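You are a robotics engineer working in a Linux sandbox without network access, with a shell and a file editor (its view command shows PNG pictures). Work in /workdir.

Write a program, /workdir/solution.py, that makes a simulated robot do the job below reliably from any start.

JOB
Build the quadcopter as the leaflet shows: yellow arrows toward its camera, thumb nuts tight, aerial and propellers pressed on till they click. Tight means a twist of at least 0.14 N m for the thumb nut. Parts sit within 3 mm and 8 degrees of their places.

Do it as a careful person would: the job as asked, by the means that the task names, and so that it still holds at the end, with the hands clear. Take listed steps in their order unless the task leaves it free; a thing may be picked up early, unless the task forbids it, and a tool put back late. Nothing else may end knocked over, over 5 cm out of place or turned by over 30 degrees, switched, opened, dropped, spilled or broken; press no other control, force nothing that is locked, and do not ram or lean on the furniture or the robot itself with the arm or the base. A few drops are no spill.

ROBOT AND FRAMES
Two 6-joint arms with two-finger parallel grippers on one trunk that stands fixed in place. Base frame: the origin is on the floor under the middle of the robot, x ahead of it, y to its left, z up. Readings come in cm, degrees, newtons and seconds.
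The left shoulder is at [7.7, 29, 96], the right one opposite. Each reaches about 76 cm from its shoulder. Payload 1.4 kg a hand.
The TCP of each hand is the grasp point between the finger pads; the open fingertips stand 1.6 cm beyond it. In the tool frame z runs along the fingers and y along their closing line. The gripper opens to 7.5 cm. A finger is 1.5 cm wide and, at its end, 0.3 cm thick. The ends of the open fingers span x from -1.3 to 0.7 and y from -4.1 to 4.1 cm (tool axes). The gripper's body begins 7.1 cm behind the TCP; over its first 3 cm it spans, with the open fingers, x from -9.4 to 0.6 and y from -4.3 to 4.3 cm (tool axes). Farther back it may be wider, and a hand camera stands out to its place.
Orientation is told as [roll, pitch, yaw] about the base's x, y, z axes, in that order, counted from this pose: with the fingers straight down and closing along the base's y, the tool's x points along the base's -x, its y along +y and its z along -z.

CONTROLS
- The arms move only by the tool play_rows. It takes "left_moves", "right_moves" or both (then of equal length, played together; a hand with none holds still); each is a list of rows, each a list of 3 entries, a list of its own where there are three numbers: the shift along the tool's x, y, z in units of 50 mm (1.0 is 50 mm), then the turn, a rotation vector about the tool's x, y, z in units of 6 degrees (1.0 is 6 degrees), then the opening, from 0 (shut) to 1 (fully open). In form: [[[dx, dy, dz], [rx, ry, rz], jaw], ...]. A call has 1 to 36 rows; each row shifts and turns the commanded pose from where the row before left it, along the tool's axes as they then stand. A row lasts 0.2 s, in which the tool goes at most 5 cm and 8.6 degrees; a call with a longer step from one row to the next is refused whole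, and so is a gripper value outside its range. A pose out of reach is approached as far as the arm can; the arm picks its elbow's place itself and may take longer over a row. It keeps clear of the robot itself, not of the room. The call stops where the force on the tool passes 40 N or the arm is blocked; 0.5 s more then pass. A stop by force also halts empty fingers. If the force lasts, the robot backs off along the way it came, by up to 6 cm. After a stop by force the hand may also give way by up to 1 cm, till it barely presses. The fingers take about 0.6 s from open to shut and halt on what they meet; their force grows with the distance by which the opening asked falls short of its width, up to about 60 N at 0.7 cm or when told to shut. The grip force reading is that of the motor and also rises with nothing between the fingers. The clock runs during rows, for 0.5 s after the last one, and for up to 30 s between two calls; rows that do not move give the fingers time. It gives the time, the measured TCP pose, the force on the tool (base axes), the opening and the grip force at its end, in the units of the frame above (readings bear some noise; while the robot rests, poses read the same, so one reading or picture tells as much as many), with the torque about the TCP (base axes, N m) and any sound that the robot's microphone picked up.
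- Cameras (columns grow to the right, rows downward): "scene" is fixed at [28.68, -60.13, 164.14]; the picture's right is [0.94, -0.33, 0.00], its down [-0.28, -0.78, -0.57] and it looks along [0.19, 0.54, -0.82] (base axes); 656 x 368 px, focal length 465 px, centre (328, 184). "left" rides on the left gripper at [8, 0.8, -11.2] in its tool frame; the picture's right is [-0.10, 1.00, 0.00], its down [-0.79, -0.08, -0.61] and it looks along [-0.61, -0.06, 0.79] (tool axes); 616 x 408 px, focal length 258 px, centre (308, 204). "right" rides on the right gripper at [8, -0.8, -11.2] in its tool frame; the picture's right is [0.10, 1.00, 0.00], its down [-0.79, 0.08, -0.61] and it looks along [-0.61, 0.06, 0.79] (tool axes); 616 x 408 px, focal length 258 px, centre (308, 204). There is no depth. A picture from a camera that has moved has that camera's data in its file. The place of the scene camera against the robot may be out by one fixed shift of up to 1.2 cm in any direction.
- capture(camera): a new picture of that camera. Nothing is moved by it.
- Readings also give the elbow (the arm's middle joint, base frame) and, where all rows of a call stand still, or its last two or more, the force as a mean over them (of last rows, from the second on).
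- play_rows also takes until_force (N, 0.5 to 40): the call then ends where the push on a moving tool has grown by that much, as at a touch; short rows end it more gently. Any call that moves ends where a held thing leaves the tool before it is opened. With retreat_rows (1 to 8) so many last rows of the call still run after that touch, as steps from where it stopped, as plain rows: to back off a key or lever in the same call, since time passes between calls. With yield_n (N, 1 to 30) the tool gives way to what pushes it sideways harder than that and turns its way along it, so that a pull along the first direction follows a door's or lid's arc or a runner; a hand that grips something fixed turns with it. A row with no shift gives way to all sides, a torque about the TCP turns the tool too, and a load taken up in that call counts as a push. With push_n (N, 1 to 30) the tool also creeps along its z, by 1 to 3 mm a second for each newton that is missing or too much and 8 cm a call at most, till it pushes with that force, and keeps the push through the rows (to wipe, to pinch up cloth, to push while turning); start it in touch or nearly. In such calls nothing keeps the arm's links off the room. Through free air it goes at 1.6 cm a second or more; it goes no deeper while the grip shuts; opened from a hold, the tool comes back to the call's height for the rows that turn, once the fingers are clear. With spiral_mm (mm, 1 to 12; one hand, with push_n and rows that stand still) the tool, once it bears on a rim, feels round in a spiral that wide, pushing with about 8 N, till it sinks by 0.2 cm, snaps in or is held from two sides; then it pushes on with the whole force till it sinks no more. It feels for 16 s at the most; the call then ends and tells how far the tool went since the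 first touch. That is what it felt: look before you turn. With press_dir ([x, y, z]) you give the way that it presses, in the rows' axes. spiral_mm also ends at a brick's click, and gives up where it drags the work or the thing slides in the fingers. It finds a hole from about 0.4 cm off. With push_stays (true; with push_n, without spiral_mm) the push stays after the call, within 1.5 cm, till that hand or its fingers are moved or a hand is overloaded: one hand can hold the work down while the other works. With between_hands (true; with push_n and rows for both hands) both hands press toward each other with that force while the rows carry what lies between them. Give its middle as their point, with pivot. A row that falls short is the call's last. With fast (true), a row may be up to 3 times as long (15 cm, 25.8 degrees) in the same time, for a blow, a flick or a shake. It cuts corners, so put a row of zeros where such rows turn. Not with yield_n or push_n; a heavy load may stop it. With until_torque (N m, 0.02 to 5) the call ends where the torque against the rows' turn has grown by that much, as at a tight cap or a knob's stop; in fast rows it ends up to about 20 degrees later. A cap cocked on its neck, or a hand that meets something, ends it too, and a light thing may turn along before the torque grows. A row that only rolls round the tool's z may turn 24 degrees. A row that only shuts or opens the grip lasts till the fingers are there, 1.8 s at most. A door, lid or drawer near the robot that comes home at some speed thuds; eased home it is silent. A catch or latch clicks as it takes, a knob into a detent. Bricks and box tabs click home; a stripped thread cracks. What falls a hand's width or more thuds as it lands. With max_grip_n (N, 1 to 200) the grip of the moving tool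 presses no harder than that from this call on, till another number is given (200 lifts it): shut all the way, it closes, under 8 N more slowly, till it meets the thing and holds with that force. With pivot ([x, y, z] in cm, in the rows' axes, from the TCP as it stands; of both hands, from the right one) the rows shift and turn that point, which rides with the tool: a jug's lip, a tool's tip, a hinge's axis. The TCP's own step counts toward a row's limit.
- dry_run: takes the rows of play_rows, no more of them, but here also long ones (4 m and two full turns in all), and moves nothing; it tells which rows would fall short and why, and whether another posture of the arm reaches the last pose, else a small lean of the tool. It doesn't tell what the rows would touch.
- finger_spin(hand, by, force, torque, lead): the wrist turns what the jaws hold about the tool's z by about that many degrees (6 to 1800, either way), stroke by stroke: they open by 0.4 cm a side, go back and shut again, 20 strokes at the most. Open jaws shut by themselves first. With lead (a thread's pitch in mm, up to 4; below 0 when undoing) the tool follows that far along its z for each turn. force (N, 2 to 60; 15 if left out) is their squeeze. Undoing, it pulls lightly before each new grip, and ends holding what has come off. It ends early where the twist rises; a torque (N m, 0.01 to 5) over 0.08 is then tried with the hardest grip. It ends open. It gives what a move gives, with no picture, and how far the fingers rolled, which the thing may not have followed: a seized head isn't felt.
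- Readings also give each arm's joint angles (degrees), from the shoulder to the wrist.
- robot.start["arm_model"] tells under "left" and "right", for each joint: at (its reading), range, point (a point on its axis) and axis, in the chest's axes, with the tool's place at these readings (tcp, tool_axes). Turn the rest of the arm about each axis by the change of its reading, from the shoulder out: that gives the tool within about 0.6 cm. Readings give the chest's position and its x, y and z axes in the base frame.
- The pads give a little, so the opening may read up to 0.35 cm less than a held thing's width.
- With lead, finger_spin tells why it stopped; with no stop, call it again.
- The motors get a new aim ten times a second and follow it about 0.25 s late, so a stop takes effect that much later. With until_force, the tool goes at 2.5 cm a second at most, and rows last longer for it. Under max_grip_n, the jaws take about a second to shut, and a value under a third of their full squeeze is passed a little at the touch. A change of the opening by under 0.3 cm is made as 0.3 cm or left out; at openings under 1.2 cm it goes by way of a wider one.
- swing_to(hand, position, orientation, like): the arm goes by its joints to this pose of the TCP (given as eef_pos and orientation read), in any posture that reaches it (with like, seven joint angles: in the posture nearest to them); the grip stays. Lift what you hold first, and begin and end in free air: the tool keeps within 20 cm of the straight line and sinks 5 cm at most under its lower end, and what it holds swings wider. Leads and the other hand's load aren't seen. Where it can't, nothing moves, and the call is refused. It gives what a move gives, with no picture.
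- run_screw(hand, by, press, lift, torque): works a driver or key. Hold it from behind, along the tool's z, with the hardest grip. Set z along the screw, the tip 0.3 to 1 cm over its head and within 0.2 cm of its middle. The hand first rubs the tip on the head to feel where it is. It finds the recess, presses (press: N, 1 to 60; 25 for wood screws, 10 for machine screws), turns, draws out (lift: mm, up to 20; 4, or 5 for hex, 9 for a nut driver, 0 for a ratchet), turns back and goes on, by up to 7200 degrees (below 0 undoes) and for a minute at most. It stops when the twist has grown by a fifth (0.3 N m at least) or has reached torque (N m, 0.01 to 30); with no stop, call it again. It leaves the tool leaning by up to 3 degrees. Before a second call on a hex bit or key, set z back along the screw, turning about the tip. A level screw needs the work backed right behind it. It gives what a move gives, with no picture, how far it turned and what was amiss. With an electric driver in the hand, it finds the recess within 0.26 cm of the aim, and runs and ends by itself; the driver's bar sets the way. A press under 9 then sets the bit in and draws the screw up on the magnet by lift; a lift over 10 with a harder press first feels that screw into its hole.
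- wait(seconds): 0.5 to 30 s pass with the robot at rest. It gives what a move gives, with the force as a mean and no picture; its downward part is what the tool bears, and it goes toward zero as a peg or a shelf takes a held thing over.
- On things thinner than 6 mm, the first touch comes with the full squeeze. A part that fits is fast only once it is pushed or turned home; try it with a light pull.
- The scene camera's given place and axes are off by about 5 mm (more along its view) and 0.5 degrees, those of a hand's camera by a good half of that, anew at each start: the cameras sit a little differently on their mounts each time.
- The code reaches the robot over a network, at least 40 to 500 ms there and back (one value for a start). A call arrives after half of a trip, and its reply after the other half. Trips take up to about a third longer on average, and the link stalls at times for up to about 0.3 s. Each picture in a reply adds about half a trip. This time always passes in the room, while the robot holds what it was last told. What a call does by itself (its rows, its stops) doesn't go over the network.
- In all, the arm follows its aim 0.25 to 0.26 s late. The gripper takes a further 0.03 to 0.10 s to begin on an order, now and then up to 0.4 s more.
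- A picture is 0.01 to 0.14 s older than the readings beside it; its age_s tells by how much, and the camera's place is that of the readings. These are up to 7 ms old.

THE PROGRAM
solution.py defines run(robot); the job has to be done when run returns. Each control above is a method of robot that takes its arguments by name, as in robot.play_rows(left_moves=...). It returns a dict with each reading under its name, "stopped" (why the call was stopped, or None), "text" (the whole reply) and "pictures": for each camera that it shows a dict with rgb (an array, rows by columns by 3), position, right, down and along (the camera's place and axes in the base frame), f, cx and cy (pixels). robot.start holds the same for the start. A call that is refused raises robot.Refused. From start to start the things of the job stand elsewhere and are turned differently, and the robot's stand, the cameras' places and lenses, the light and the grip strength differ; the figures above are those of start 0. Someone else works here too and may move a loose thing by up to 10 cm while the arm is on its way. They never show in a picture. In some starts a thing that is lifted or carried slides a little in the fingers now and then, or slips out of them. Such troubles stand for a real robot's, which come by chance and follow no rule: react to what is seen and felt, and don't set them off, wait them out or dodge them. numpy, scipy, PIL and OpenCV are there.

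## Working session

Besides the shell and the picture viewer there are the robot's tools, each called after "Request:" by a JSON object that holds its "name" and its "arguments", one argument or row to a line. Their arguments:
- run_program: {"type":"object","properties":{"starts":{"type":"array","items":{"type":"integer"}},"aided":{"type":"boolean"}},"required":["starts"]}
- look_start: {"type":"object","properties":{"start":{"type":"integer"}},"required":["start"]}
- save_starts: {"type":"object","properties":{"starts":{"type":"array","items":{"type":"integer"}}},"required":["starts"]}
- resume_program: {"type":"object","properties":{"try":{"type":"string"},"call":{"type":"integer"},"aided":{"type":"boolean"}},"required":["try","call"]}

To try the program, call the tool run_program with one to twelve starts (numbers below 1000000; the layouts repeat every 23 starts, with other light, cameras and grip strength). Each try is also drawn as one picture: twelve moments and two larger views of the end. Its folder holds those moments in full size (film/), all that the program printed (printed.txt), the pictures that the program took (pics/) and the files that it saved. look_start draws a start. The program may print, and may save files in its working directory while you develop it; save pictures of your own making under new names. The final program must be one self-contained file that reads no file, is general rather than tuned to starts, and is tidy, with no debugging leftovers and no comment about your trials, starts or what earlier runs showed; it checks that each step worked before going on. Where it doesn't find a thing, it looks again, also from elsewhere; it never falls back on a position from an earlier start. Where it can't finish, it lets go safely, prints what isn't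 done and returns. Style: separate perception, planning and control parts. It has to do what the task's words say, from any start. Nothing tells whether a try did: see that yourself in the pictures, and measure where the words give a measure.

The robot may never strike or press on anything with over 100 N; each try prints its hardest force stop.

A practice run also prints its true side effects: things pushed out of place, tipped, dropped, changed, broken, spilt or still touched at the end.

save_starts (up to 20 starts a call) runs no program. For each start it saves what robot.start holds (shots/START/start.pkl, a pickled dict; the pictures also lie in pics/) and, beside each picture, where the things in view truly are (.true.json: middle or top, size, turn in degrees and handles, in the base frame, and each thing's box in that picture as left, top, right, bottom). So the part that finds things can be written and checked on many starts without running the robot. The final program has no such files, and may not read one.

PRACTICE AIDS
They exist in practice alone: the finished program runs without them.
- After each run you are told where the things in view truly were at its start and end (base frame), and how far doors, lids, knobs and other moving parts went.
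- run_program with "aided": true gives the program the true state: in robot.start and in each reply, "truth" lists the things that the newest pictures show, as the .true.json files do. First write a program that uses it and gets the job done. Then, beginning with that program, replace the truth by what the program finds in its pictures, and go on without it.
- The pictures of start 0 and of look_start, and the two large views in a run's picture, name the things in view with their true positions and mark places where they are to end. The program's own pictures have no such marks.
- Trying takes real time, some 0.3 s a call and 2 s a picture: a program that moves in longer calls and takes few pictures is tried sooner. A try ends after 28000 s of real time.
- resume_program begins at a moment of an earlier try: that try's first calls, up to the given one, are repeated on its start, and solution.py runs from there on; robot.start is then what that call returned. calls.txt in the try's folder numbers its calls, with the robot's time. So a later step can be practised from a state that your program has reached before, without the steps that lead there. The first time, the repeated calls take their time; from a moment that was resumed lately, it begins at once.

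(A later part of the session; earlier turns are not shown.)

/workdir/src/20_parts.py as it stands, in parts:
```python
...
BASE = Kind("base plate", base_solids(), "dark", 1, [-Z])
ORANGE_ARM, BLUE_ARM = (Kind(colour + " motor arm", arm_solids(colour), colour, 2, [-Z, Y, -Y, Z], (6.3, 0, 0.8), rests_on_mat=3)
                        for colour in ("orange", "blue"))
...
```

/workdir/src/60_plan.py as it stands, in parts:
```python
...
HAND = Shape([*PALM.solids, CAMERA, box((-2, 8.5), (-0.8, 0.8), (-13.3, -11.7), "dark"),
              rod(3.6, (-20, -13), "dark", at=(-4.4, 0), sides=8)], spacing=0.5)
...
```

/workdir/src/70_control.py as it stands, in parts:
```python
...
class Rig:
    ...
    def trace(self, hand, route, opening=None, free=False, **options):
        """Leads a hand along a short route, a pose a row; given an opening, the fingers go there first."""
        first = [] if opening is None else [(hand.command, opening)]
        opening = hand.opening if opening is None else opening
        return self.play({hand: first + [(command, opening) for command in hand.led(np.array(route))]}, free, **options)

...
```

```bash
cd /workdir && for s in 24 25 26; do echo "=== $s"; grep -E "BEGUN|MOVE|taken False|IN HAND|ADAPTED|SET ASIDE|LOST|SEARCH|engaged False|lowered False|FITTED|NOT IN|TURN|TIGHT|INSPECTED . False|ADOPTED|NO MOVE|END|!!" runs/018_start$s/trace.txt | sed -E 's/ \([0-9.,-]+\) L/ L/g; s/motor arm/arm/g; s/thumb //g' | grep -v FITTED | cut -c1-125; done
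```

```text
=== 24
  45.7 #36 BEGUN []
  45.7 #36 MOVE spacer left L14 b-74 -> L15 b-22 spot cost 4.3
  97.8 #54 MOVE power board right L40 b34 -> L40 b80 spot cost 20.4
 129.2 #75 MOVE blue arm left L46 b-90 -> L45 b-45 rear left blue arm cost 3.1
 168.2 #105 MOVE blue arm left L11 b-97 -> L18 b-3 spot cost 9.1
 185.5 #117 taken False w 3.30/1.56 
 185.5 #117 MOVE blue arm left L35 b83 -> L27 b-84 spot cost 9.9
 205.9 #129 LOST blue arm [40.72 35.04 77.94]
 205.9 #129 SEARCH [40.72 35.04 77.94]
 218.3 #138 SEARCHED [40.72 35.04 76. ] gone [] found [('blue arm', array([40.93, 35.03, 77.87]), np.float64(1.0), 0.31)] mis
 218.3 #138 taken False w 7.49/1.56 
 218.3 #138 MOVE blue arm left L-1 b83 -> L-8 b-115 spot cost 8.8
 249.7 #154 MOVE blue arm right L49 b53 -> L40 b45 rear right blue arm cost 5.0
 284.6 #182 MOVE orange arm left L40 b33 -> L50 b-45 front right orange arm cost 2.7
 298.0 #191 ADAPTED [ 4.5 -0.2 5.3 -0.2 5.2 1.6] front right orange arm L55 b-44
 322.7 #207 IN HAND [-4.9 0.3 -0.6 0.3 -2.5 -0.3] 0.23
 335.6 #216 MOVE orange arm left L19 b-3 -> L18 b-82 spot cost 7.6
 350.3 #227 taken False w 3.30/1.56 
 350.3 #227 MOVE orange arm left L44 b-3 -> L43 b-111 spot cost 8.6
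 376.4 #246 MOVE orange arm right L10 b70 -> L20 b45 front left orange arm cost 1.0
 432.1 #282 MOVE power board left L10 b-10 -> L10 b91 spot cost 8.4
 458.4 #299 MOVE power board left L35 b-89 -> L35 b0 power board cost 3.3
 506.1 #332 MOVE spacer right L30 b57 -> L30 b30 rear left spacer cost 1.2
 523.8 #342 ADAPTED [-2.4 -0.2 1.5 0. 4.1 0.1] rear left spacer L34 b30
 528.5 #346 ADAPTED [ 2.9 0.1 -3.8 0.1 10. -0.1] rear left spacer L44 b30
 528.5 #346 ADAPTED [ 2.9 0.1 -3.8 0.1 10. -0.1] rear left spacer L44 b30
 580.0 #377 lowered False [ 1.4 -2.5 17.6 -0.2 0.1 -0.4]
 652.9 #426 lowered False [-0.6 -2.3 10.8 -0.2 0.1 -0.7]
 655.9 #428 SET ASIDE
 677.1 #442 MOVE spacer left L38 b59 -> L35 b-30 rear right spacer cost 1.3
 702.7 #455 ADAPTED [ 0.9 0.1 -1.8 0.2 -7.4 -0.3] spot L28 b9
 702.7 #455 ADAPTED [ 0.9 0.1 -1.8 0.2 -7.4 -0.3] spot L28 b0
 702.7 #455 SET ASIDE
 724.8 #469 MOVE spacer right L26 b-12 -> L35 b-15 rear left spacer cost 1.5
 744.1 #478 ADAPTED [-1.8 -0.2 0.4 0.4 6.7 -0.2] rear left spacer L42 b-15
 789.4 #503 lowered False [ 2.5 0.1 1. 0.2 -0.7 -0.4]
 792.4 #505 ADAPTED [-0.6 0.3 2. -0.4 5.7 0.2] rear left spacer L47 b-15
 829.7 #537 NOT IN PLACE rear left spacer [ 4.9 -1.9 -1.8 -0.3 -1.4 29.6] 0.43
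 838.2 #543 MOVE spacer right L41 b12 -> L40 b15 rear right spacer cost 1.9
 855.6 #553 ADAPTED [ 2.5 -0. -4.2 0.1 5.4 -0. ] rear right spacer L45 b15
 890.6 #579 MOVE spacer right L31 b-0 -> L30 b9 spot cost 5.8
 915.8 #597 MOVE spacer right L37 b62 -> L35 b60 rear left spacer cost 2.0
 976.8 #639 MOVE spacer right L27 b14 -> L25 b75 front left spacer cost 1.5
1016.5 #673 MOVE spacer left L35 b-51 -> L35 b-60 front right spacer cost 1.9
1077.2 #717 MOVE controller deck right L47 b-18 -> L55 b80 spot cost 14.2
1093.3 #727 IN HAND [-1.4 -8. 0.9 21.9 -0.3 8.2] 0.21
1093.3 #727 ADAPTED [-1. -6. 1.8 20.1 1.2 13.4] spot L56 b66
1108.4 #736 MOVE controller deck left L35 b-105 -> L35 b0 controller deck cost 5.4
1114.8 #738 LOST controller deck [47.31 25.5 76.47]
1114.8 #738 SEARCH [47.31 25.5 76.47]
1137.5 #748 SEARCHED [47.31 25.5 76. ] gone [] found [('controller deck', array([55.51, 27.64, 76.46]), np.float64(1.0), 0.25
1137.5 #748 taken False w 7.49/3.00 
1137.5 #748 MOVE controller deck left L10 b42 -> L10 b-92 spot cost 6.7
1168.0 #764 MOVE controller deck left L40 b88 -> L40 b0 controller deck cost 2.7
1219.5 #798 MOVE nut right L42 b-74 -> L40 b60 rear right nut cost 2.2
1280.0 #840 TURN right 8 L45 b83 L45 b30 height 0.41
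1417.2 #902 !! stopped in row 7 (right hand): the torque grew by the amount asked; the commanded pose is now the measured one
1457.8 #920 !! stopped in row 7 (right hand): the torque grew by the amount asked; the commanded pose is now the measured one
1472.0 #926 !! stopped in row 7 (right hand): the torque grew by the amount asked; the commanded pose is now the measured one
1512.4 #944 !! stopped in row 7 (right hand): the torque grew by the amount asked; the commanded pose is now the measured one
1526.2 #950 !! stopped in row 7 (right hand): the torque grew by the amount asked; the commanded pose is now the measured one
1533.6 #953 !! stopped in row 7 (right hand): the torque grew by the amount asked; the commanded pose is now the measured one
1541.1 #956 !! stopped in row 7 (right hand): the torque grew by the amount asked; the commanded pose is now the measured one
1556.1 #966 TIGHT rear right nut True [ 0.4 -0.8 -0. 0.5 0.3 15.2]
1556.1 #966 MOVE nut right L44 b18 -> L45 b75 rear left nut cost 2.6
1596.6 #994 !! REGAIN left [-32. 13.7 -18.1 4.4 9.9 0.6]
1601.2 #996 !! REGAIN left [-34.4 16.5 -17.3 4.1 10.1 0.7]
1602.1 #997 !! travel left False [-35.3 17.3 -12.1 4. 10.5 0.9] other L22 b-19
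1602.1 #997 TIGHT rear left nut False [-0.9 -1.5 4.8 3.6 1.7 99.2]
1605.6 #998 !! REGAIN left [-34. 17.2 -16.9 4.3 10.1 0.8]
1609.9 #1000 !! REGAIN left [-37.3 18.9 -24.5 4.8 11.5 0.9]
1610.8 #1001 !! travel left False [-38.3 17.9 -17.7 4.3 11.6 1.2] other L4 b-39
1610.8 #1001 TIGHT rear left nut False [-0.9 -1.5 4.8 3.6 1.7 99.2]
1614.4 #1002 !! REGAIN left [-32.8 17.7 -17.1 4.1 10.3 1.1]
1619.0 #1004 !! REGAIN left [-32.9 17. -16.8 4.1 10.3 0.8]
1619.9 #1005 !! travel left False [-38.3 17.7 -15.3 4.4 11.4 1.1] other L7 b-32
1619.9 #1005 TIGHT rear left nut False [-0.9 -1.5 4.8 3.6 1.7 99.2]
1623.6 #1006 !! REGAIN left [-34.9 18.1 -15.8 4.2 10.4 1. ]
1627.8 #1008 !! REGAIN left [-32.4 15.6 -11.1 3.3 9.7 0.5]
1628.8 #1009 !! travel left False [-35.6 16.8 -9.3 3.2 10.5 0.8] other L21 b-33
1628.8 #1009 TIGHT rear left nut False [-0.9 -1.5 4.8 3.6 1.7 99.2]
1628.8 #1009 MOVE nut right L21 b-26 -> L20 b60 front left nut cost 1.2
1670.4 #1040 TURN right 13 L45 b105 L45 b15 height 0.50
1824.9 #1091 !! stopped in row 12 (right hand): the torque grew by the amount asked; the commanded pose is now the measured o
1901.7 #1115 !! stopped in row 12 (right hand): the torque grew by the amount asked; the commanded pose is now the measured o
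1919.6 #1121 !! stopped in row 6 (right hand): the torque grew by the amount asked; the commanded pose is now the measured on
1924.5 #1124 !! stopped in row 3 (right hand): the torque grew by the amount asked; the commanded pose is now the measured on
1928.7 #1127 !! stopped in row 3 (right hand): the torque grew by the amount asked; the commanded pose is now the measured on
1932.6 #1130 !! stopped in row 3 (right hand): the torque grew by the amount asked; the commanded pose is now the measured on
1936.8 #1133 !! stopped in row 3 (right hand): the torque grew by the amount asked; the commanded pose is now the measured on
1939.8 #1137 TIGHT front left nut True [ -0.6 -1. 0. 0.8 -0.7 173.9]
1939.8 #1137 MOVE nut right L24 b74 -> L25 b15 front right nut cost 2.9
1953.0 #1146 ADAPTED [-3.7 -0. -0.7 -0. 0.8 -0. ] front right nut L26 b15
1980.2 #1167 TURN left 13 L40 b-15 L40 b-105 height 0.46
1997.5 #1175 !! left hand out of reach, approached as far as the arm can: row 1 (row 1: the arm can't take that pose from thi
1997.5 #1175 !! REGAIN left [ 29.6 -5. 30. 6.2 -7.2 -90.2]
2002.5 #1181 TIGHT front right nut False [ -0.6 -1.1 4. 1.6 0.8 -140.3]
2007.7 #1185 TURN left 13 L40 b-15 L40 b-105 height 0.25
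2282.2 #1277 TIGHT front right nut False [ -0.2 -0.5 -0.2 -0. 0.2 -140.3]
2286.0 #1278 !! stopped in row 10 (left hand): the force on the tool passed its limit at 40 N (the readings are from after th
2286.0 #1278 !! REGAIN left [0. 0. 0. 0. 0. 0.]
2287.0 #1279 !! REGAIN right [0. 0. 0. 0. 0. 0.]
2291.9 #1284 TURN left 13 L40 b-15 L40 b-105 height 0.00
2304.7 #1292 !! stopped in row 2 (left hand): the torque grew by the amount asked; the commanded pose is now the measured one
2308.1 #1295 !! stopped in row 2 (left hand): the torque grew by the amount asked; the commanded pose is now the measured one
2311.6 #1298 !! stopped in row 3 (left hand): the torque grew by the amount asked; the commanded pose is now the measured one
2315.2 #1301 !! stopped in row 3 (left hand): the torque grew by the amount asked; the commanded pose is now the measured one
2318.6 #1304 !! stopped in row 3 (left hand): the torque grew by the amount asked; the commanded pose is now the measured one
2321.8 #1308 TIGHT front right nut True [ -0.3 -0.7 -0.4 -0.2 0.4 -140.2]
2332.3 #1314 MOVE aerial left L39 b-11 -> L43 b-71 spot cost 12.0
2358.7 #1333 MOVE aerial left L-26 b115 -> L45 b0 aerial cost 3.4
2409.4 #1364 !! heard: snap
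2413.1 #1367 MOVE green propeller left L52 b-60 -> L-40 b89 spot cost 16.4
2422.6 #1373 taken False w 2.56/1.57 
2422.6 #1373 MOVE green propeller left L53 b-58 -> L-40 b97 spot cost 15.9
2430.3 #1379 taken False w 2.56/1.57 
2430.3 #1379 MOVE green propeller left L54 b-59 -> L-40 b98 spot cost 16.2
2437.9 #1385 taken False w 2.56/1.57 
2437.9 #1385 MOVE green propeller left L53 b-59 -> L-40 b95 spot cost 16.1
2445.7 #1391 taken False w 2.56/1.57 
2445.7 #1391 MOVE green propeller right L52 b-58 -> L-40 b155 spot cost 16.1
2457.4 #1397 taken False w 2.53/1.57 
2457.4 #1397 MOVE green propeller right L41 b-1 -> L40 b0 spot cost 17.7
2467.2 #1403 taken False w 3.74/2.00 
2467.2 #1403 MOVE green propeller right L12 b-3 -> L10 b145 spot cost 18.5
2497.5 #1421 MOVE green propeller left L-28 b-125 -> L65 b-75 rear right green propeller cost 9.9
2523.7 #1436 ADAPTED [ 1.6 0.2 -3.4 -0.6 -0.6 0.1] rear right green propeller L64 b-69
2523.7 #1436 ADAPTED [ 1.6 0.2 -3.4 -0.6 -0.6 0.1] rear right green propeller L64 b-69
2549.8 #1454 !! heard: snap
2553.5 #1457 MOVE white propeller right L40 b-90 -> L40 b15 rear left white propeller cost 3.5
2571.2 #1469 ADAPTED [-2.4 -0.4 3.2 0.8 -1.5 -0.2] rear left white propeller L39 b15
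2571.2 #1469 ADAPTED [-2.4 -0.4 3.2 0.8 -1.5 -0.2] rear left white propeller L39 b15
2592.4 #1483 !! heard: snap
2596.4 #1486 MOVE green propeller right L-20 b-128 -> L-20 b-34 spot cost 16.8
2615.9 #1498 taken False w 4.86/2.00 
2615.9 #1498 MOVE green propeller right L-14 b-128 -> L-10 b22 spot cost 18.8
2629.6 #1508 IN HAND [-1.5 1.2 0.3 2. 24.6 -6.9] 0.57
2629.6 #1508 ADAPTED [-0.1 0.3 -1.1 3.4 26.3 -9.8] spot L16 b-38
2643.3 #1516 MOVE green propeller right L-18 b59 -> L55 b-27 spot cost 11.4
2675.1 #1535 MOVE green propeller right L-0 b61 -> L0 b-89 front left green propeller cost 2.7
2712.6 #1559 !! heard: snap
2716.3 #1562 MOVE white propeller right L-38 b-106 -> L55 b45 front right white propeller cost 7.9
2740.8 #1576 ADAPTED [-1.4 -0.5 4. 0.3 -7.1 -1.9] front right white propeller L50 b44
2740.8 #1576 ADAPTED [-1.4 -0.5 4. 0.3 -7.1 -1.9] front right white propeller L50 b44
2761.9 #1590 !! heard: snap
2763.5 #1591 !! stopped in row 1 (right hand): the held thing left the tool; the commanded pose is now the measured one
2763.5 #1591 !! REGAIN right [0. 0. 0. 0. 0. 0.]
2771.3 #1595 END ["rear left nut isn't known to be fast"]
=== 25
  40.5 #36 BEGUN []
  40.5 #36 MOVE blue arm left L46 b-72 -> L45 b-44 rear left blue arm cost 4.1
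  98.8 #62 MOVE blue arm left L19 b-92 -> L18 b67 spot cost 8.3
 112.5 #73 taken False w 3.30/1.56 
 112.5 #73 MOVE blue arm left L-29 b88 -> L-28 b-139 spot cost 8.5
 142.5 #90 MOVE blue arm right L50 b41 -> L40 b46 rear right blue arm cost 3.4
 171.8 #117 MOVE orange arm left L29 b84 -> L30 b-44 front right orange arm cost 1.8
 200.5 #141 MOVE orange arm left L45 b-57 -> L40 b-74 front left orange arm cost 8.9
 211.4 #150 IN HAND [ 7.2 -7.6 -2.8 -3.8 2.2 -7.7] 0.20
 211.4 #150 ADAPTED [ 7.5 -8.9 -1.9 -0.8 7.4 -9.7] spot L52 b63
 211.4 #150 SET ASIDE
 222.9 #159 MOVE orange arm left L-19 b36 -> L-18 b68 spot cost 6.7
 246.5 #176 MOVE orange arm right L10 b68 -> L20 b46 front left orange arm cost 1.5
 289.9 #210 MOVE power board right L39 b22 -> L40 b30 spot cost 3.1
 302.5 #219 ADAPTED [-4.2 -0.3 1.6 0.7 0.2 1.1] spot L40 b18
 312.6 #227 MOVE power board right L30 b107 -> L30 b1 power board cost 2.1
 355.4 #259 MOVE spacer left L36 b-35 -> L35 b-44 rear right spacer cost 1.4
 370.9 #268 ADAPTED [-2.8 -0.4 3.1 0.5 -1.1 -0.2] rear right spacer L34 b-44
 375.1 #272 ADAPTED [ 2.5 0.3 -3.4 -0.3 9.1 0.2] rear right spacer L43 b-44
 375.1 #272 ADAPTED [ 2.5 0.3 -3.4 -0.3 9.1 0.2] rear right spacer L43 b-44
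 413.1 #302 MOVE spacer left L46 b44 -> L45 b-14 rear left spacer cost 2.0
 477.7 #351 MOVE spacer left L26 b-26 -> L25 b-44 front right spacer cost 1.1
 506.6 #378 MOVE spacer left L30 b-92 -> L30 b-44 front left spacer cost 1.4
 517.9 #387 ADAPTED [-2.8 -0. 1.1 0.2 1.9 -0.2] front left spacer L32 b-44
 522.5 #391 ADAPTED [ 1.8 -0.1 -1.9 -0.4 9.5 0.5] front left spacer L41 b-44
 522.5 #391 ADAPTED [ 1.8 -0.1 -1.9 -0.4 9.5 0.5] front left spacer L41 b-44
 563.1 #417 lowered False [ 0.2 -0.7 20. -0. 0.3 -0.4]
 613.4 #452 lowered False [-0.6 0.4 12.6 0.4 0.4 -0.1]
 616.1 #454 SET ASIDE
 637.7 #468 MOVE spacer right L22 b85 -> L20 b46 front left spacer cost 1.2
 678.4 #501 MOVE controller deck right L35 b1 -> L35 b1 controller deck cost 1.7
 716.5 #534 MOVE nut right L42 b4 -> L45 b76 rear left nut cost 2.6
 754.6 #562 !! REGAIN left [-32.6 18. -17.6 4.1 9.9 0.4]
 758.7 #564 !! REGAIN left [-27.6 13.5 -10.9 3.1 8.3 0.8]
 759.5 #565 !! travel left False [-32.8 16.5 -11.2 3. 9.9 1.2] other L3 b-40
 759.5 #565 TIGHT rear left nut False [-0.5 -1.4 5.2 0.6 2.4 99.2]
 762.8 #566 !! REGAIN left [-30.2 15.1 -15.2 4. 9.1 0.4]
 766.9 #568 !! REGAIN left [-32. 16.4 -16.4 4. 9.3 1. ]
 767.8 #569 !! travel left False [-37.2 17.7 -15.2 4.2 10.5 1.3] other L11 b-24
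 767.8 #569 TIGHT rear left nut False [-0.5 -1.4 5.2 0.6 2.4 99.2]
 772.0 #573 TURN left 6 L45 b-37 L45 b-75 height 0.51
 835.1 #608 !! left hand out of reach, approached as far as the arm can: row 1 (row 1: the arm is stretched; short by 0.0 cm 
 835.1 #608 !! REGAIN left [ 10.1 -1.3 6.5 0.4 -3. -37.2]
 840.9 #612 !! left hand out of reach, approached as far as the arm can: row 1 (row 1: the arm is stretched; short by 0.0 cm 
 840.9 #612 !! REGAIN left [ 10.5 -3.7 8.3 0.3 -3.3 -37.5]
 845.4 #618 TIGHT rear left nut False [ 0.4 -0.2 4.1 0.9 0.5 99.3]
 849.1 #622 TURN left 6 L45 b-37 L45 b-75 height 0.41
 950.8 #678 !! stopped in row 1 (left hand): the held thing left the tool; the commanded pose is now the measured one
 950.8 #678 !! REGAIN left [0. 0. 0. 0. 0. 0.]
 954.4 #683 TIGHT rear left nut False [ 0.5 0. 2.8 0.4 0.2 99.4]
 954.4 #683 MOVE nut left L45 b-87 -> L45 b-59 rear right nut cost 2.6
 989.3 #714 TURN right 6 L40 b75 L40 b38 height 0.44
1330.8 #902 !! stopped in row 3 (right hand): the torque grew by the amount asked; the commanded pose is now the measured one
1334.3 #905 !! stopped in row 3 (right hand): the torque grew by the amount asked; the commanded pose is now the measured one
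1337.5 #908 !! stopped in row 2 (right hand): the torque grew by the amount asked; the commanded pose is now the measured one
1341.5 #911 !! stopped in row 4 (right hand): the torque grew by the amount asked; the commanded pose is now the measured one
< truncated lines 207-234 >
... [ -0.7 0.1 1.6 0.6 -0.8 159.3]
1949.7 #1216 MOVE aerial left L49 b-58 -> L48 b56 spot cost 14.9
1956.0 #1218 taken False w 5.50/3.80 
1956.0 #1218 MOVE aerial left L49 b-57 -> L48 b-66 spot cost 15.4
1958.0 #1220 taken False w 5.50/3.80 
1958.0 #1220 MOVE aerial left L54 b-45 -> L53 b-80 spot cost 15.8
1963.8 #1226 taken False w 5.50/3.80 
1963.8 #1226 MOVE aerial left L51 b-45 -> L53 b-66 spot cost 15.1
1965.8 #1228 LOST aerial [68.41 -2.57 76.3 ]
1965.8 #1228 SEARCH [68.41 -2.57 76.3 ]
1982.3 #1237 SEARCHED [68.41 -2.57 76. ] gone [] found [('aerial', array([ 51.13, -17.06, 84. ]), np.float64(-0.95), 0.21)] m
1982.3 #1237 taken False w 7.48/3.80 
1982.3 #1237 MOVE aerial right L64 b-53 -> L-37 b-81 spot cost 12.4
1990.0 #1239 LOST aerial [ 50.42 -15.94 83.82]
1990.0 #1239 SEARCH [ 50.42 -15.94 83.82]
2010.3 #1248 SEARCHED [ 50.42 -15.94 76. ] gone [] found [('aerial', array([67.99, -0.81, 76.38]), np.float64(0.29), 0.29)] m
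2010.3 #1248 taken False w 7.50/3.80 
2010.3 #1248 MOVE aerial left L53 b-57 -> L53 b-78 spot cost 15.5
2019.0 #1250 taken False w 5.50/3.80 
2019.0 #1250 MOVE aerial right L52 b48 -> L21 b26 spot cost 18.0
2033.1 #1261 LOST aerial [67.49 -1.3 76.52]
2033.1 #1261 SEARCH [67.49 -1.3 76.52]
2045.3 #1270 SEARCHED [67.49 -1.3 76. ] gone [] found [('aerial', array([68.05, -0.76, 76.36]), np.float64(0.3), 0.26)] missi
2045.3 #1270 taken False w 7.50/1.49 
2045.3 #1270 MOVE aerial left L47 b-58 -> L48 b-89 spot cost 14.5
2056.9 #1276 taken False w 5.50/3.80 
2056.9 #1276 MOVE aerial left L53 b-57 -> L48 b-83 spot cost 14.8
2062.1 #1282 taken False w 5.50/3.80 
2062.1 #1282 MOVE aerial left L50 b-41 -> L43 b-76 spot cost 16.0
2064.5 #1284 LOST aerial [68.95 -1.97 76.14]
2064.5 #1284 SEARCH [68.95 -1.97 76.14]
2082.2 #1293 SEARCHED [68.95 -1.97 76. ] gone [] found [('aerial', array([68.35, -0.84, 76.32]), np.float64(0.28), 0.25)] mis
2082.2 #1293 taken False w 7.48/3.80 
2082.2 #1293 MOVE aerial left L48 b-59 -> L48 b-69 spot cost 16.2
2106.8 #1311 MOVE aerial right L-37 b111 -> L35 b45 aerial cost 2.3
2113.2 #1313 taken False w 5.50/3.80 
2113.2 #1313 MOVE aerial right L-29 b97 -> L45 b75 aerial cost 2.5
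2143.7 #1337 !! heard: snap
2147.4 #1340 MOVE green propeller right L-20 b91 -> L-20 b87 spot cost 9.4
2172.1 #1357 MOVE green propeller left L40 b-93 -> L40 b-29 rear right green propeller cost 3.8
2205.3 #1383 !! heard: snap
2209.0 #1386 MOVE white propeller right L55 b-18 -> L-40 b88 spot cost 14.9
2215.0 #1388 taken False w 2.09/1.57 
2215.0 #1388 MOVE white propeller right L11 b-10 -> L10 b21 spot cost 15.7
2237.5 #1405 MOVE white propeller right L-38 b111 -> L55 b16 rear left white propeller cost 8.2
2279.7 #1433 !! heard: snap
2283.0 #1436 MOVE green propeller right L54 b-9 -> L-40 b-75 front left green propeller cost 9.5
2316.2 #1461 !! heard: snap
2319.6 #1464 NO MOVE
2319.6 #1464 SEARCH
2361.5 #1500 SEARCHED gone [] found [] missing []
2361.5 #1500 MOVE white propeller right L66 b-6 -> L-31 b-75 front right white propeller cost 14.2
2378.2 #1511 LOST white propeller [ 44.51 -40.95 75.93]
2378.2 #1511 SEARCH [ 44.51 -40.95 75.93]
2392.1 #1520 SEARCHED [ 44.51 -40.95 76. ] gone [] found [('white propeller', array([ 34.88, -27.61, 76.12]), np.float64(0.98
2392.1 #1520 taken False w 7.50/1.57 
2392.1 #1520 MOVE white propeller right L25 b-88 -> L31 b60 front right white propeller cost 3.6
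2397.2 #1522 taken False w 3.30/1.57 
2397.2 #1522 MOVE white propeller right L28 b91 -> L31 b60 front right white propeller cost 3.7
2403.8 #1524 taken False w 3.30/1.57 
2403.8 #1524 MOVE white propeller right L30 b91 -> L31 b60 front right white propeller cost 3.3
2405.7 #1526 taken False w 3.30/1.57 
2405.7 #1526 MOVE white propeller right L36 b91 -> L36 b60 front right white propeller cost 3.8
2419.4 #1538 LOST white propeller [ 34.61 -28.63 75.67]
2419.4 #1538 SEARCH [ 34.61 -28.63 75.67]
2436.1 #1547 SEARCHED [ 34.61 -28.63 76. ] gone [] found [] missing [('white propeller', 1)]
2480.6 #1583 SEARCHED gone [] found [('white propeller', array([ 45.25, -40.98, 75.89]), np.float64(-0.09), 0.29)] missing []
2480.6 #1583 taken False w 7.48/1.57 
2480.6 #1583 MOVE white propeller right L65 b-6 -> L-31 b-75 front right white propeller cost 12.2
2497.0 #1594 taken False w 2.09/1.57 
2497.0 #1594 MOVE white propeller right L17 b69 -> L21 b45 front right white propeller cost 3.2
2501.6 #1596 LOST white propeller [ 46.54 -41.34 76.11]
2501.6 #1596 SEARCH [ 46.54 -41.34 76.11]
2518.4 #1605 SEARCHED [ 46.54 -41.34 76. ] gone [] found [('white propeller', array([ 48.01, -41.81, 76.13]), np.float64(1.0)
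2518.4 #1605 taken False w 7.48/1.57 
2518.4 #1605 MOVE white propeller right L-10 b94 -> L-11 b-75 front right white propeller cost 3.4
2544.8 #1619 ADAPTED [-1.4 0.4 3.5 -0.7 -1.8 -0.2] front right white propeller L-13 b-74
2544.8 #1619 ADAPTED [-1.4 0.4 3.5 -0.7 -1.8 -0.2] front right white propeller L-13 b-74
2570.7 #1644 !! heard: snap
2579.6 #1648 END ["rear left nut isn't known to be fast"]
=== 26
  42.8 #36 BEGUN []
  42.8 #36 MOVE nut right L-1 b-15 -> L-0 b-55 spot cost 4.6
  80.2 #45 ADAPTED [-3.6 0. 2.3 -0.2 -0. -0. ] spot L-0 b-76
  90.3 #53 MOVE spacer left L10 b-91 -> L10 b-89 spot cost 4.3
 114.3 #70 MOVE controller deck right L40 b-23 -> L40 b33 spot cost 9.0
 138.7 #87 MOVE blue arm left L51 b-90 -> L50 b-45 rear left blue arm cost 3.6
 171.1 #114 MOVE blue arm left L11 b-103 -> L18 b42 spot cost 7.0
 186.0 #124 taken False w 3.26/1.56 
 186.0 #124 MOVE blue arm left L0 b77 -> L-8 b-135 spot cost 7.1
 218.9 #142 MOVE blue arm right L49 b46 -> L40 b45 rear right blue arm cost 2.7
 248.0 #167 MOVE orange arm left L29 b90 -> L30 b-45 front right orange arm cost 1.1
 277.6 #191 MOVE orange arm left L50 b-48 -> L48 b-60 spot cost 10.2
 285.5 #197 taken False w 4.32/1.56 
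 285.5 #197 MOVE orange arm left L50 b-48 -> L48 b-114 spot cost 10.6
 294.8 #205 ADAPTED [-0.7 0.1 3.2 -0.2 1. -0.4] spot L49 b-46
 306.8 #214 MOVE nut right L2 b-40 -> L-0 b94 spot cost 4.9
 331.1 #231 MOVE orange arm right L-9 b158 -> L-0 b45 front left orange arm cost 5.1
 345.4 #242 taken False w 3.26/1.56 
 345.4 #242 MOVE orange arm right L25 b102 -> L35 b45 front left orange arm cost 5.6
 356.4 #250 ADAPTED [-2.3 0.5 2.6 0.2 0.7 -1.2] front left orange arm L36 b45
 426.1 #308 MOVE power board right L30 b0 -> L30 b0 power board cost 2.2
 464.8 #340 MOVE spacer right L30 b55 -> L30 b30 rear left spacer cost 1.2
 499.1 #368 MOVE spacer right L33 b90 -> L35 b15 rear right spacer cost 1.4
 544.6 #402 MOVE spacer left L29 b-105 -> L30 b-45 front right spacer cost 1.3
 582.4 #435 MOVE spacer right L25 b119 -> L25 b15 front left spacer cost 1.8
 626.6 #467 MOVE controller deck left L45 b-57 -> L45 b0 controller deck cost 2.3
 632.1 #469 LOST controller deck [56.03 6.26 76.42]
 632.1 #469 SEARCH [56.03 6.26 76.42]
 651.5 #478 SEARCHED [56.03 6.26 76. ] gone [] found [('controller deck', array([56.11, 6.24, 76.46]), np.float64(1.0), 0.29)
 651.5 #478 taken False w 7.50/3.00 
 651.5 #478 MOVE controller deck right L40 b33 -> L40 b90 controller deck cost 2.9
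 699.5 #509 MOVE nut right L39 b49 -> L40 b60 rear right nut cost 2.2
 717.8 #522 ADAPTED [ 2.1 -0.2 -3.5 0.4 1.7 0. ] rear right nut L41 b61
 717.8 #522 ADAPTED [ 2.1 -0.2 -3.5 0.4 1.7 0. ] rear right nut L41 b61
 739.0 #542 TURN right 8 L35 b75 L35 b23 height 0.47
 922.6 #626 !! stopped in row 7 (right hand): the torque grew by the amount asked; the commanded pose is now the measured one
 989.5 #656 !! stopped in row 7 (right hand): the torque grew by the amount asked; the commanded pose is now the measured one
1011.1 #665 !! stopped in row 7 (right hand): the torque grew by the amount asked; the commanded pose is now the measured one
1043.4 #680 !! stopped in row 3 (right hand): the torque grew by the amount asked; the commanded pose is now the measured one
1047.2 #683 !! stopped in row 3 (right hand): the torque grew by the amount asked; the commanded pose is now the measured one
1050.8 #686 !! stopped in row 3 (right hand): the torque grew by the amount asked; the commanded pose is now the measured one
1055.1 #689 !! stopped in row 4 (right hand): the torque grew by the amount asked; the commanded pose is now the measured one
1059.1 #692 !! stopped in row 3 (right hand): the torque grew by the amount asked; the commanded pose is now the measured one
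1061.7 #696 TIGHT rear right nut True [-0.3 0.9 -0.6 0.4 1. 15.6]
1061.7 #696 MOVE nut right L40 b63 -> L40 b75 rear left nut cost 2.5
1098.8 #727 TURN right 5 L55 b90 L55 b60 height 0.49
1508.9 #963 !! stopped in row 3 (right hand): the torque grew by the amount asked; the commanded pose is now the measured one
1512.9 #966 !! stopped in row 3 (right hand): the torque grew by the amount asked; the commanded pose is now the measured one
1516.4 #969 !! stopped in row 3 (right hand): the torque grew by the amount asked; the commanded pose is now the measured one
1520.3 #972 !! stopped in row 3 (right hand): the torque grew by the amount asked; the commanded pose is now the measured one
1524.7 #975 !! stopped in row 4 (right hand): the torque grew by the amount asked; the commanded pose is now the measured one
1527.8 #979 TIGHT rear left nut True [ 1.3 0.6 -0.3 -0.8 2. 100.4]
1527.8 #979 MOVE nut right L23 b-56 -> L25 b75 front left nut cost 1.3
1572.6 #1011 TURN right 14 L30 b113 L30 b15 height 0.47
1811.2 #1087 !! stopped in row 3 (right hand): the torque grew by the amount asked; the commanded pose is now the measured on
1814.9 #1090 !! stopped in row 2 (right hand): the torque grew by the amount asked; the commanded pose is now the measured on
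1819.3 #1093 !! stopped in row 3 (right hand): the torque grew by the amount asked; the commanded pose is now the measured on
1824.2 #1096 !! stopped in row 6 (right hand): the torque grew by the amount asked; the commanded pose is now the measured on
1828.5 #1099 !! stopped in row 3 (right hand): the torque grew by the amount asked; the commanded pose is now the measured on
1831.3 #1103 TIGHT front left nut True [ 0.7 -0.6 -0.2 0.8 0.8 -169.4]
1831.3 #1103 MOVE nut right L27 b-72 -> L30 b-30 front right nut cost 2.3
1873.1 #1134 TURN left 13 L60 b-15 L60 b-105 height 0.51
1929.1 #1155 !! left hand out of reach, approached as far as the arm can: row 1 (row 1: the arm can't take that pose from thi
1929.1 #1155 !! REGAIN left [ 15.8 6.9 1.7 3.4 -4.2 -90.4]
1966.9 #1168 !! left hand out of reach, approached as far as the arm can: row 1 (row 1: the arm can't take that pose from thi
1966.9 #1168 !! REGAIN left [ 15.5 7.1 -1.2 4.9 -5.2 -90.3]
2082.6 #1205 !! left hand out of reach, approached as far as the arm can: row 1 (row 1: the arm can't take that pose from thi
2082.6 #1205 !! REGAIN left [ 15.9 8.3 2.8 4.9 -4.8 -90.4]
2091.7 #1209 !! left hand out of reach, approached as far as the arm can: row 1 (row 1: the arm can't take that pose from thi
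2091.7 #1209 !! REGAIN left [ 17.9 6.5 6.9 4.5 -5.4 -90.6]
2096.4 #1215 TIGHT front right nut False [ -0.7 -0.7 1.2 -0.7 -0.9 175.2]
2099.9 #1219 TURN left 13 L60 b-15 L60 b-105 height 0.11
2154.8 #1240 !! left hand out of reach, approached as far as the arm can: row 1 (row 1: the arm can't take that pose from thi
2154.8 #1240 !! REGAIN left [ 16.8 8.1 0.7 4.2 -4.7 -90.1]
2165.3 #1244 !! left hand out of reach, approached as far as the arm can: row 1 (row 1: the arm can't take that pose from thi
2165.3 #1244 !! REGAIN left [ 18.9 5.8 8.6 4.1 -5.4 -90.1]
2170.1 #1250 TIGHT front right nut False [ -1.1 -0.6 0.4 0.2 -1. 175.3]
2174.0 #1254 TURN left 13 L60 b-15 L60 b-105 height 0.04
2184.5 #1262 TIGHT front right nut False [ -1.2 -0.5 0.6 1.7 -1.2 175.2]
2191.8 #1266 TURN left 13 L60 b-15 L60 b-105 height 0.02
2206.4 #1272 !! left hand out of reach, approached as far as the arm can: row 1 (row 1: the arm can't take that pose from thi
2206.4 #1272 !! REGAIN left [ 13.8 -1.1 12.9 2.2 -7.2 -91.1]
2211.1 #1278 TIGHT front right nut False [ -0.7 -1.1 -0. 1.4 -3. 175.2]
2219.0 #1284 MOVE aerial left L-26 b107 -> L-27 b-106 spot cost 13.7
2235.3 #1295 taken False w 2.35/0.60 
2235.3 #1295 MOVE aerial left L38 b13 -> L-11 b20 spot cost 14.7
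2258.8 #1313 MOVE aerial right L-34 b-77 -> L40 b76 aerial cost 4.1
2273.0 #1323 ADAPTED [ 0.2 -11.6 -2.2 8.9 1. -6.6] aerial L41 b61
2294.3 #1338 !! heard: snap
2297.9 #1341 MOVE green propeller right L45 b-90 -> L46 b15 rear right green propeller cost 5.5
2333.7 #1364 !! heard: snap
2337.2 #1367 MOVE white propeller right L-53 b-150 -> L41 b1 rear left white propeller cost 9.1
2359.5 #1379 taken False w 3.30/1.57 
2359.5 #1379 MOVE white propeller right L-53 b-155 -> L41 b1 rear left white propeller cost 9.8
2372.8 #1389 LOST white propeller [ 37.4 -42.69 75.98]
2372.8 #1389 SEARCH [ 37.4 -42.69 75.98]
2391.7 #1399 SEARCHED [ 37.4 -42.69 76. ] gone [] found [('white propeller', array([ 37.75, -42.4 , 75.88]), np.float64(-0.06
2391.7 #1399 taken False w 7.50/1.57 
2391.7 #1399 MOVE white propeller right L53 b-4 -> L-40 b103 spot cost 10.5
2405.0 #1405 taken False w 3.28/1.57 
2405.0 #1405 MOVE white propeller right L62 b-4 -> L-30 b92 spot cost 9.9
2408.4 #1407 taken False w 3.28/1.57 
2408.4 #1407 MOVE white propeller right L40 b39 -> L35 b-21 spot cost 18.8
2422.0 #1416 IN HAND [ -7.4 2. 4.2 -11.7 3.6 7.7] 0.21
2422.0 #1416 ADAPTED [ -6.9 1.6 5.2 -10.6 4.8 9. ] spot L40 b-24
2432.7 #1424 MOVE white propeller right L-27 b-116 -> L65 b46 rear left white propeller cost 9.2
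2474.9 #1450 !! heard: snap
2478.8 #1453 MOVE green propeller right L-0 b-93 -> L0 b21 spot cost 15.9
2508.5 #1471 MOVE green propeller right L-38 b112 -> L55 b46 front left green propeller cost 8.1
2549.3 #1498 !! heard: snap
2553.1 #1501 NO MOVE
2553.1 #1501 SEARCH
2597.2 #1537 SEARCHED gone [] found [] missing []
2597.2 #1537 MOVE white propeller right L63 b-4 -> L-31 b-71 front right white propeller cost 8.7
2604.0 #1539 taken False w 3.32/1.57 
2604.0 #1539 NO MOVE
2604.0 #1539 SEARCH
2645.9 #1575 SEARCHED gone [] found [] missing []
2645.9 #1575 MOVE white propeller right L63 b-4 -> L-31 b-71 front right white propeller cost 9.9
2652.5 #1577 taken False w 3.32/1.57 
2652.5 #1577 NO MOVE
2652.5 #1577 SEARCH
2698.2 #1613 SEARCHED gone [] found [] missing []
2698.2 #1613 MOVE white propeller right L63 b-4 -> L-31 b-71 front right white propeller cost 9.4
2705.5 #1615 taken False w 3.30/1.57 
2705.5 #1615 NO MOVE
2705.5 #1615 SEARCH
2749.4 #1651 SEARCHED gone [] found [] missing []
2749.4 #1651 MOVE white propeller right L64 b8 -> L-31 b-71 front right white propeller cost 10.2
2756.6 #1653 taken False w 4.39/1.57 
2756.6 #1653 MOVE white propeller right L47 b-2 -> L-40 b70 spot cost 10.6
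2761.0 #1655 taken False w 3.28/1.57 
2761.0 #1655 MOVE white propeller right L64 b7 -> L-31 b-71 front right white propeller cost 9.8
2765.2 #1657 taken False w 3.28/1.57 
2765.2 #1657 NO MOVE
2765.2 #1657 SEARCH
2810.3 #1693 SEARCHED gone [] found [] missing []
2817.1 #1694 END ["front right nut isn't known to be fast", "front right white propeller isn't fitted"]
```

```bash
cd /workdir && cat > dev/ev.sh <<'E'
#!/bin/bash
# usage: ev.sh 018_23 [from call] [to call] : key events
f=runs/${1%_*}_start${1#*_}/trace.txt
awk -v A=${2:-0} -v B=${3:-99999} '{c=substr($2,2)+0} c>=A && c<=B' $f | grep -E "BEGUN|MOVE|taken False|IN HAND|SET ASIDE|LOST|SEARCHED|engaged False|lowered False|NOT IN|TURN|TIGHT|INSPECTED . False|ADOPTED|NO MOVE|END|!!" | grep -vE "torque grew|REGAIN" | sed -E 's/^ *[0-9.]+ //; s/\([0-9.,-]+\) L/L/g; s/motor arm/arm/g; s/thumb //g; s/ cost / c/; s/array|np.float64//g; s/taken False w/x/; s/controller //; s/propeller/prop/g; s/front /f/; s/rear /r/' | cut -c1-${W:-100}
E
cat > dev/tr.sh <<'E'
#!/bin/bash
# usage: tr.sh 018_23 from to : the whole trace
f=runs/${1%_*}_start${1#*_}/trace.txt
awk -v A=$2 -v B=$3 '{c=substr($2,2)+0} c>=A && c<=B' $f | sed -E 's/^ *[0-9.]+ //; s/motor arm/arm/g; s/thumb //g' | cut -c1-${W:-150}
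E
chmod +x dev/ev.sh dev/tr.sh; dev/ev.sh 018_23 0 620
```

```text
#36 BEGUN []
#36 MOVE nut right L0 b-78 -> L-0 b79 spot c5.2
#54 MOVE deck right L45 b-34 -> L45 b37 spot c8.8
#71 MOVE blue arm left L49 b-64 -> L40 b-44 rleft blue arm c2.6
#88 SET ASIDE
#97 MOVE blue arm right L55 b31 -> L45 b46 rright blue arm c4.5
#127 MOVE blue arm left L41 b-78 -> L40 b-44 rleft blue arm c5.0
#161 MOVE orange arm left L11 b90 -> L20 b-44 fright orange arm c1.2
#188 MOVE orange arm left L30 b30 -> L30 b-14 fleft orange arm c8.2
#228 MOVE power board left L40 b-23 -> L40 b90 spot c12.6
#234 x 5.98/3.22 
#234 MOVE power board left L45 b-13 -> L45 b-84 spot c11.9
#240 x 4.88/3.22 
#240 MOVE power board left L40 b-22 -> L40 b-81 spot c12.5
#251 IN HAND [-11.8 0.4 9.6 -0.3 -2.5 -2.1] 0.27
#258 MOVE power board left L-0 b17 -> L-0 b101 spot c6.2
#277 MOVE power board left L30 b-79 -> L30 b1 power board c1.8
#335 engaged False
#386 engaged False
#388 SET ASIDE
#403 LOST orange arm [48.84 -3.24 78.03]
#412 SEARCHED [48.84 -3.24 76. ] gone [] found [('orange arm', ([45.84, 7.7 , 78.6 ]), (0.99), 0.24)
#412 LOST orange arm [48.74 8.04 77.89]
#421 SEARCHED [48.74 8.04 76. ] gone ['nut'] found [('orange arm', ([49.15, -3.04, 78.51]), (0.99), 
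#421 LOST blue arm [59.91 8.18 77.84]
#430 SEARCHED [59.91 8.18 76. ] gone [] found [('blue arm', ([56.82, 11.24, 78.47]), (0.99), 0.23)] 
#430 LOST blue arm [60.25 -2.94 77.9 ]
#439 SEARCHED [60.25 -2.94 76. ] gone [] found [('blue arm', ([59.97, 0.18, 78.59]), (1.0), 0.28)] m
#439 NOT IN PLACE fleft orange arm [ 0.1 0.3 3.1 -1.6 -4.5 2.4] 0.04
#439 NOT IN PLACE fright orange arm [ 0.6 -1.4 2.4 -1.1 -3.2 -0.9] 0.03
#439 NOT IN PLACE rright blue arm [-0.5 -0.8 0.2 -0.2 0.7 0.7] 0.02
#439 NOT IN PLACE rleft blue arm [ 2.1 1.1 -1.3 -0.8 -3.1 0.2] 0.01
#439 INSPECTED 0 False
#439 MOVE blue arm right L47 b30 -> L54 b81 spot c15.2
#458 MOVE blue arm left L34 b39 -> L40 b-44 rleft blue arm c7.0
#472 !! travel left False [-16.5 7.3 -29.4 1.7 5. 0.6] other L50 b4
#476 !! travel left False [-16. 6.2 -30.1 1.8 5. 0.3] other L15 b0
#480 !! travel left False [-16.9 4.8 -27.1 1.8 4.7 0.4] other L15 b0
#484 !! travel left False [-16.9 4.9 -27.4 1.6 4.9 -0. ] other L15 b0
#484 SET ASIDE
#493 LOST blue arm [ 39.68 -10.23 76.32]
#503 SEARCHED [ 39.68 -10.23 76. ] gone ['spacer', 'spacer', 'orange arm', 'orange arm', 'nut'] foun
#539 SEARCHED gone [] found [('orange arm', ([38.21, 6.36, 77.87]), (1.0), 0.23), ('spacer', ([47.94
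#551 SEARCHED [52.86 2.5 78.2 ] gone [] found [('spacer', ([43.37, 1.61, 75.68]), (0.07), 0.28)] mis
#551 MOVE blue arm left L43 b-63 -> L45 b-44 rleft blue arm c5.1
#578 NOT IN PLACE rleft blue arm [-0.7 0.8 -3.9 -7.6 -0.7 0.6] 0.35
#578 MOVE blue arm left L53 b-9 -> L45 b16 rright blue arm c8.9
#606 NOT IN PLACE rright blue arm [-1.4 1.2 -5.5 6. -1.4 -0.9] 0.33
#606 MOVE blue arm left L46 b-44 -> L40 b-44 rleft blue arm c15.0
#612 x 3.22/1.56 
#612 MOVE blue arm left L46 b-44 -> L40 b-44 rleft blue arm c15.2
```

View /workdir/runs/018_start31/film.png

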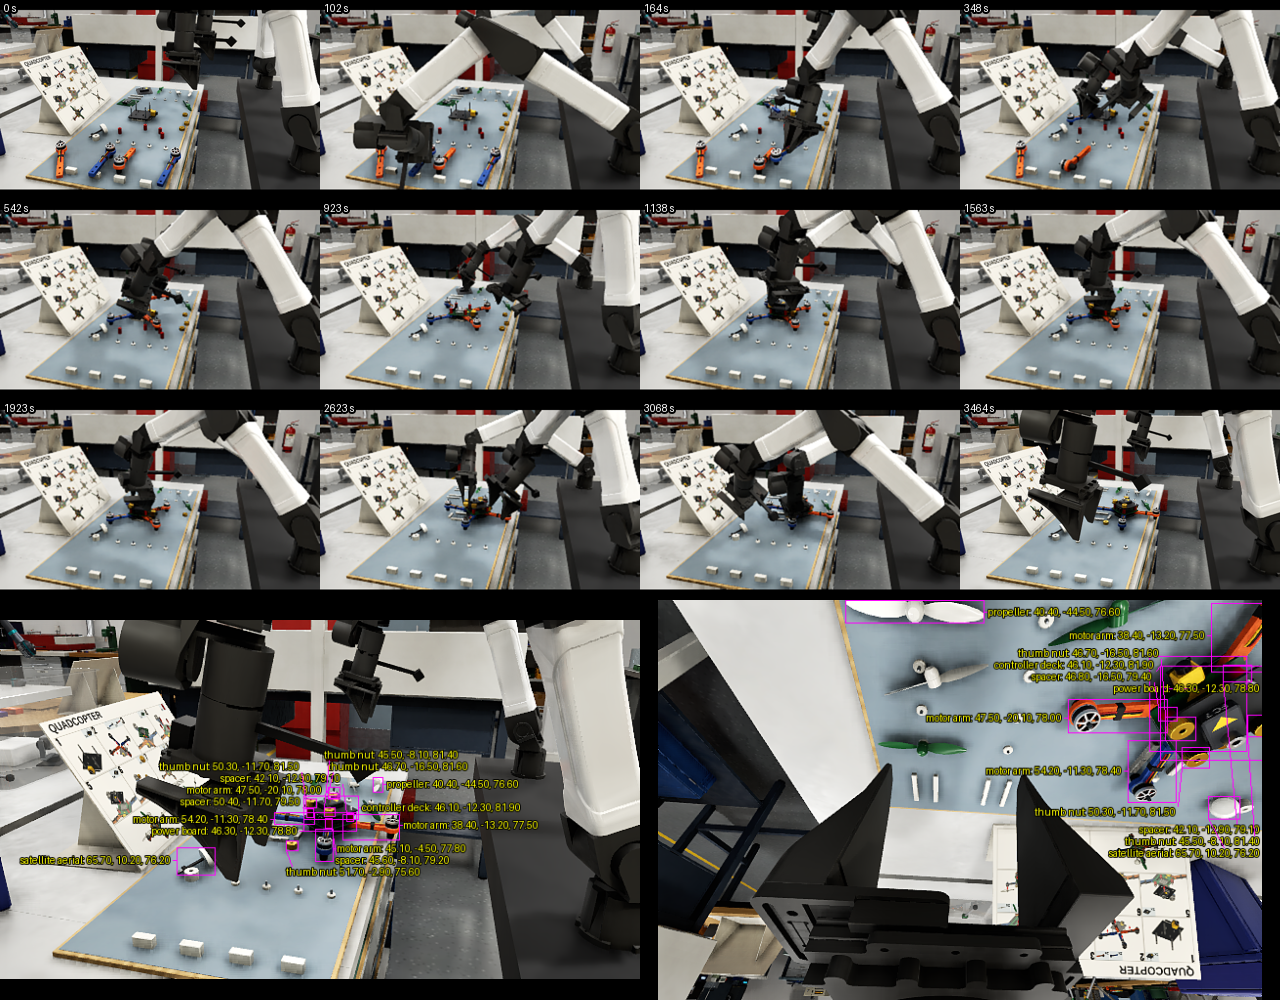

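```bash
cd /workdir && for s in 31 28 32 34; do echo == $s; grep -nE "fast (True|False)" runs/018_start$s/trace.txt | head -12 | awk '{printf "%s%s ", $3,$5} END {print ""}'; grep -B2 -E " fast (True|False)" runs/018_start$s/trace.txt | grep "press 5 0" | head -7 | cut -c8-110; done; W=90 dev/ev.sh 018_31 600 | grep -vE "LOST|SEARCHED" | head -24
```

```text
== 31
fast fast fast fast fast fast fast fast fast fast fast fast 
#543 press 5 0 part [ -0.8 -1.4 -10.1 -0.4 1. -0. ] F [-3.6 -1.2 -3.7] 
#740 press 5 0 part [ -1.3 -0.7 -10.2 -0.6 0.4 0.2] F [-1.6 0.9 -4.4] 
#1108 press 5 0 part [ -0.3 -0.3 -11. -0.1 0.3 0. ] F [-0.3 -0.5 -6.2] 
#1242 press 5 0 part [12.2 7.5 1.7 0.4 -4.5 0.2] F [-2.3 0.1 9.5] 
#1252 press 5 0 part [ 5.1 1. -6.9 -0.8 -2.2 -0. ] F [6.1 3.7 4.5] 
#1288 press 5 0 part [ 0.6 7.7 -10.7 0.4 0.7 0.4] F [-12.9 4.2 -2.9] 
#1319 press 5 0 part [ 0.6 -0.2 1.3 0.2 0.3 0. ] F [ 0.3 0.5 -1.2] 
== 28
#631False #641False #648False #655False #662False #672False #679False #686False #693False #709False #719True fast 
#630 press 5 0 part [ 9.3 -4.1 16.3 -1.1 -2.7 -0.1] F [ 2.3 -1. 1.2] 
#640 press 5 0 part [ 2.4 -0.4 -2.6 0.2 -0.2 0.2] F [ 1.4 -0.7 -0.5] 
#647 press 5 0 part [ 6.1 -1.2 -2.3 -0.3 -1.2 -0. ] F [ 4.2 -2.3 -2.7] 
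#654 press 5 0 part [ 4.7 -1. -4.7 0.2 -0.9 -0. ] F [ 4.4 -1.8 -3.6] 
#661 press 5 0 part [ 0.2 -1.3 3.1 0.1 0.2 -0.2] F [ 2.7 -0.8 1.4] 
#671 press 5 0 part [-0.4 0.3 -1.4 0. 0.3 -0.2] F [ 2. -0.9 -0.1] 
#678 press 5 0 part [ 6.5 -1.4 -3.1 -0.1 -1.9 -0.1] F [-3. 0.6 -3.5] 
== 32
fast fast fast 
#698 press 5 0 part [ 0.4 1.1 -9.9 0.1 0. 0.1] F [ 4.1 -1.6 -3.1] 
#939 press 5 0 part [ -0.8 -0.4 -10.8 -0.2 0.5 0.1] F [-0.4 0.9 -3.9] 
#1192 press 5 0 part [ 0.2 -1. -9.2 -0.3 0.1 -0. ] F [ 0.9 0.9 -5.3] 
== 34
fast fast fast fast fast fast fast fast fast fast fast fast 
#955 press 5 0 part [ -0.6 -1.4 -10.4 -0.3 0.3 -0.2] F [ 0.9 -0.5 -4.5] 
#1197 press 5 0 part [ -0.2 -0.5 -10.7 -0. 0.3 0.1] F [ 1.1 -0.2 -4.9] 
#1401 press 5 0 part [ 0.3 -0.4 -10.6 0. 0.1 -0.1] F [-0.2 -1.3 -5.9] 
#1500 press 5 0 part [ 0. -0.4 -0.3 -0. 0. -0. ] F [-0.6 0.2 -1.1] 
#1510 press 5 0 part [ 0.1 -1.3 0.1 -0.1 0.2 -0.1] F [-0.5 0.1 -0.9] 
#1516 press 5 0 part [-0.4 -2.2 -1.3 -0.1 0.3 -0. ] F [ 0.9 0.4 -1. ] 
#1523 press 5 0 part [ 0.3 -1. -0.4 -0.2 0.3 0. ] F [ 1.2 1. -1.5] 
#608 TIGHT rright nut False [ -0.4 0.7 3.6 -0.6 0.7 -20.2]
#612 TURN right 7 L40 b75 L40 b30 height 0.36
#628 TIGHT rright nut False [ -0.6 0.8 3.4 -0. 0.8 -20.2]
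#632 TURN right 7 L40 b75 L40 b30 height 0.30
#718 TIGHT rright nut False [ -0.3 0.9 0.6 -0.3 0.8 -20.3]
#718 MOVE nut right L36 b95 -> L35 b60 rleft nut c2.6
#750 TURN right 4 L50 b83 L50 b60 height 0.47
#1087 TIGHT rleft nut True [ 0.5 0.5 -0.2 0.2 2.4 83.5]
#1087 MOVE nut right L21 b-71 -> L20 b45 fleft nut c1.2
#1118 TURN right 13 L30 b105 L30 b15 height 0.45
#1156 TIGHT fleft nut False [ 0.6 -0. 2.7 -0.2 -0.4 160.6]
#1160 TURN right 13 L30 b105 L30 b15 height 0.34
#1179 !! stopped in row 12 (right hand): the held thing left the tool; the commanded pose 
#1183 TIGHT fleft nut False [ 0.3 -0.8 2.3 -0.1 -0.6 160.6]
#1187 TURN right 13 L30 b105 L30 b15 height 0.18
#1197 TIGHT fleft nut False [ 0.2 -0.8 1.4 -0.2 -0.6 160.5]
#1201 TURN right 13 L30 b105 L30 b15 height 0.23
#1213 !! stopped in row 7 (right hand): the held thing left the tool; the commanded pose i
#1217 TIGHT fleft nut False [ 0.8 -0.7 1.5 0.4 -2.1 160.4]
#1217 MOVE nut right L35 b94 -> L35 b-30 fright nut c3.2
#1258 NOT IN PLACE fright nut [ 0.3 -3.1 4.2 -1.7 3.9 175. ] 0.33
#1258 MOVE nut left L43 b-65 -> L40 b-75 fright nut c10.0
#1264 x 3.80/2.10 
#1264 MOVE nut left L42 b-60 -> L40 b-75 fright nut c10.1
```

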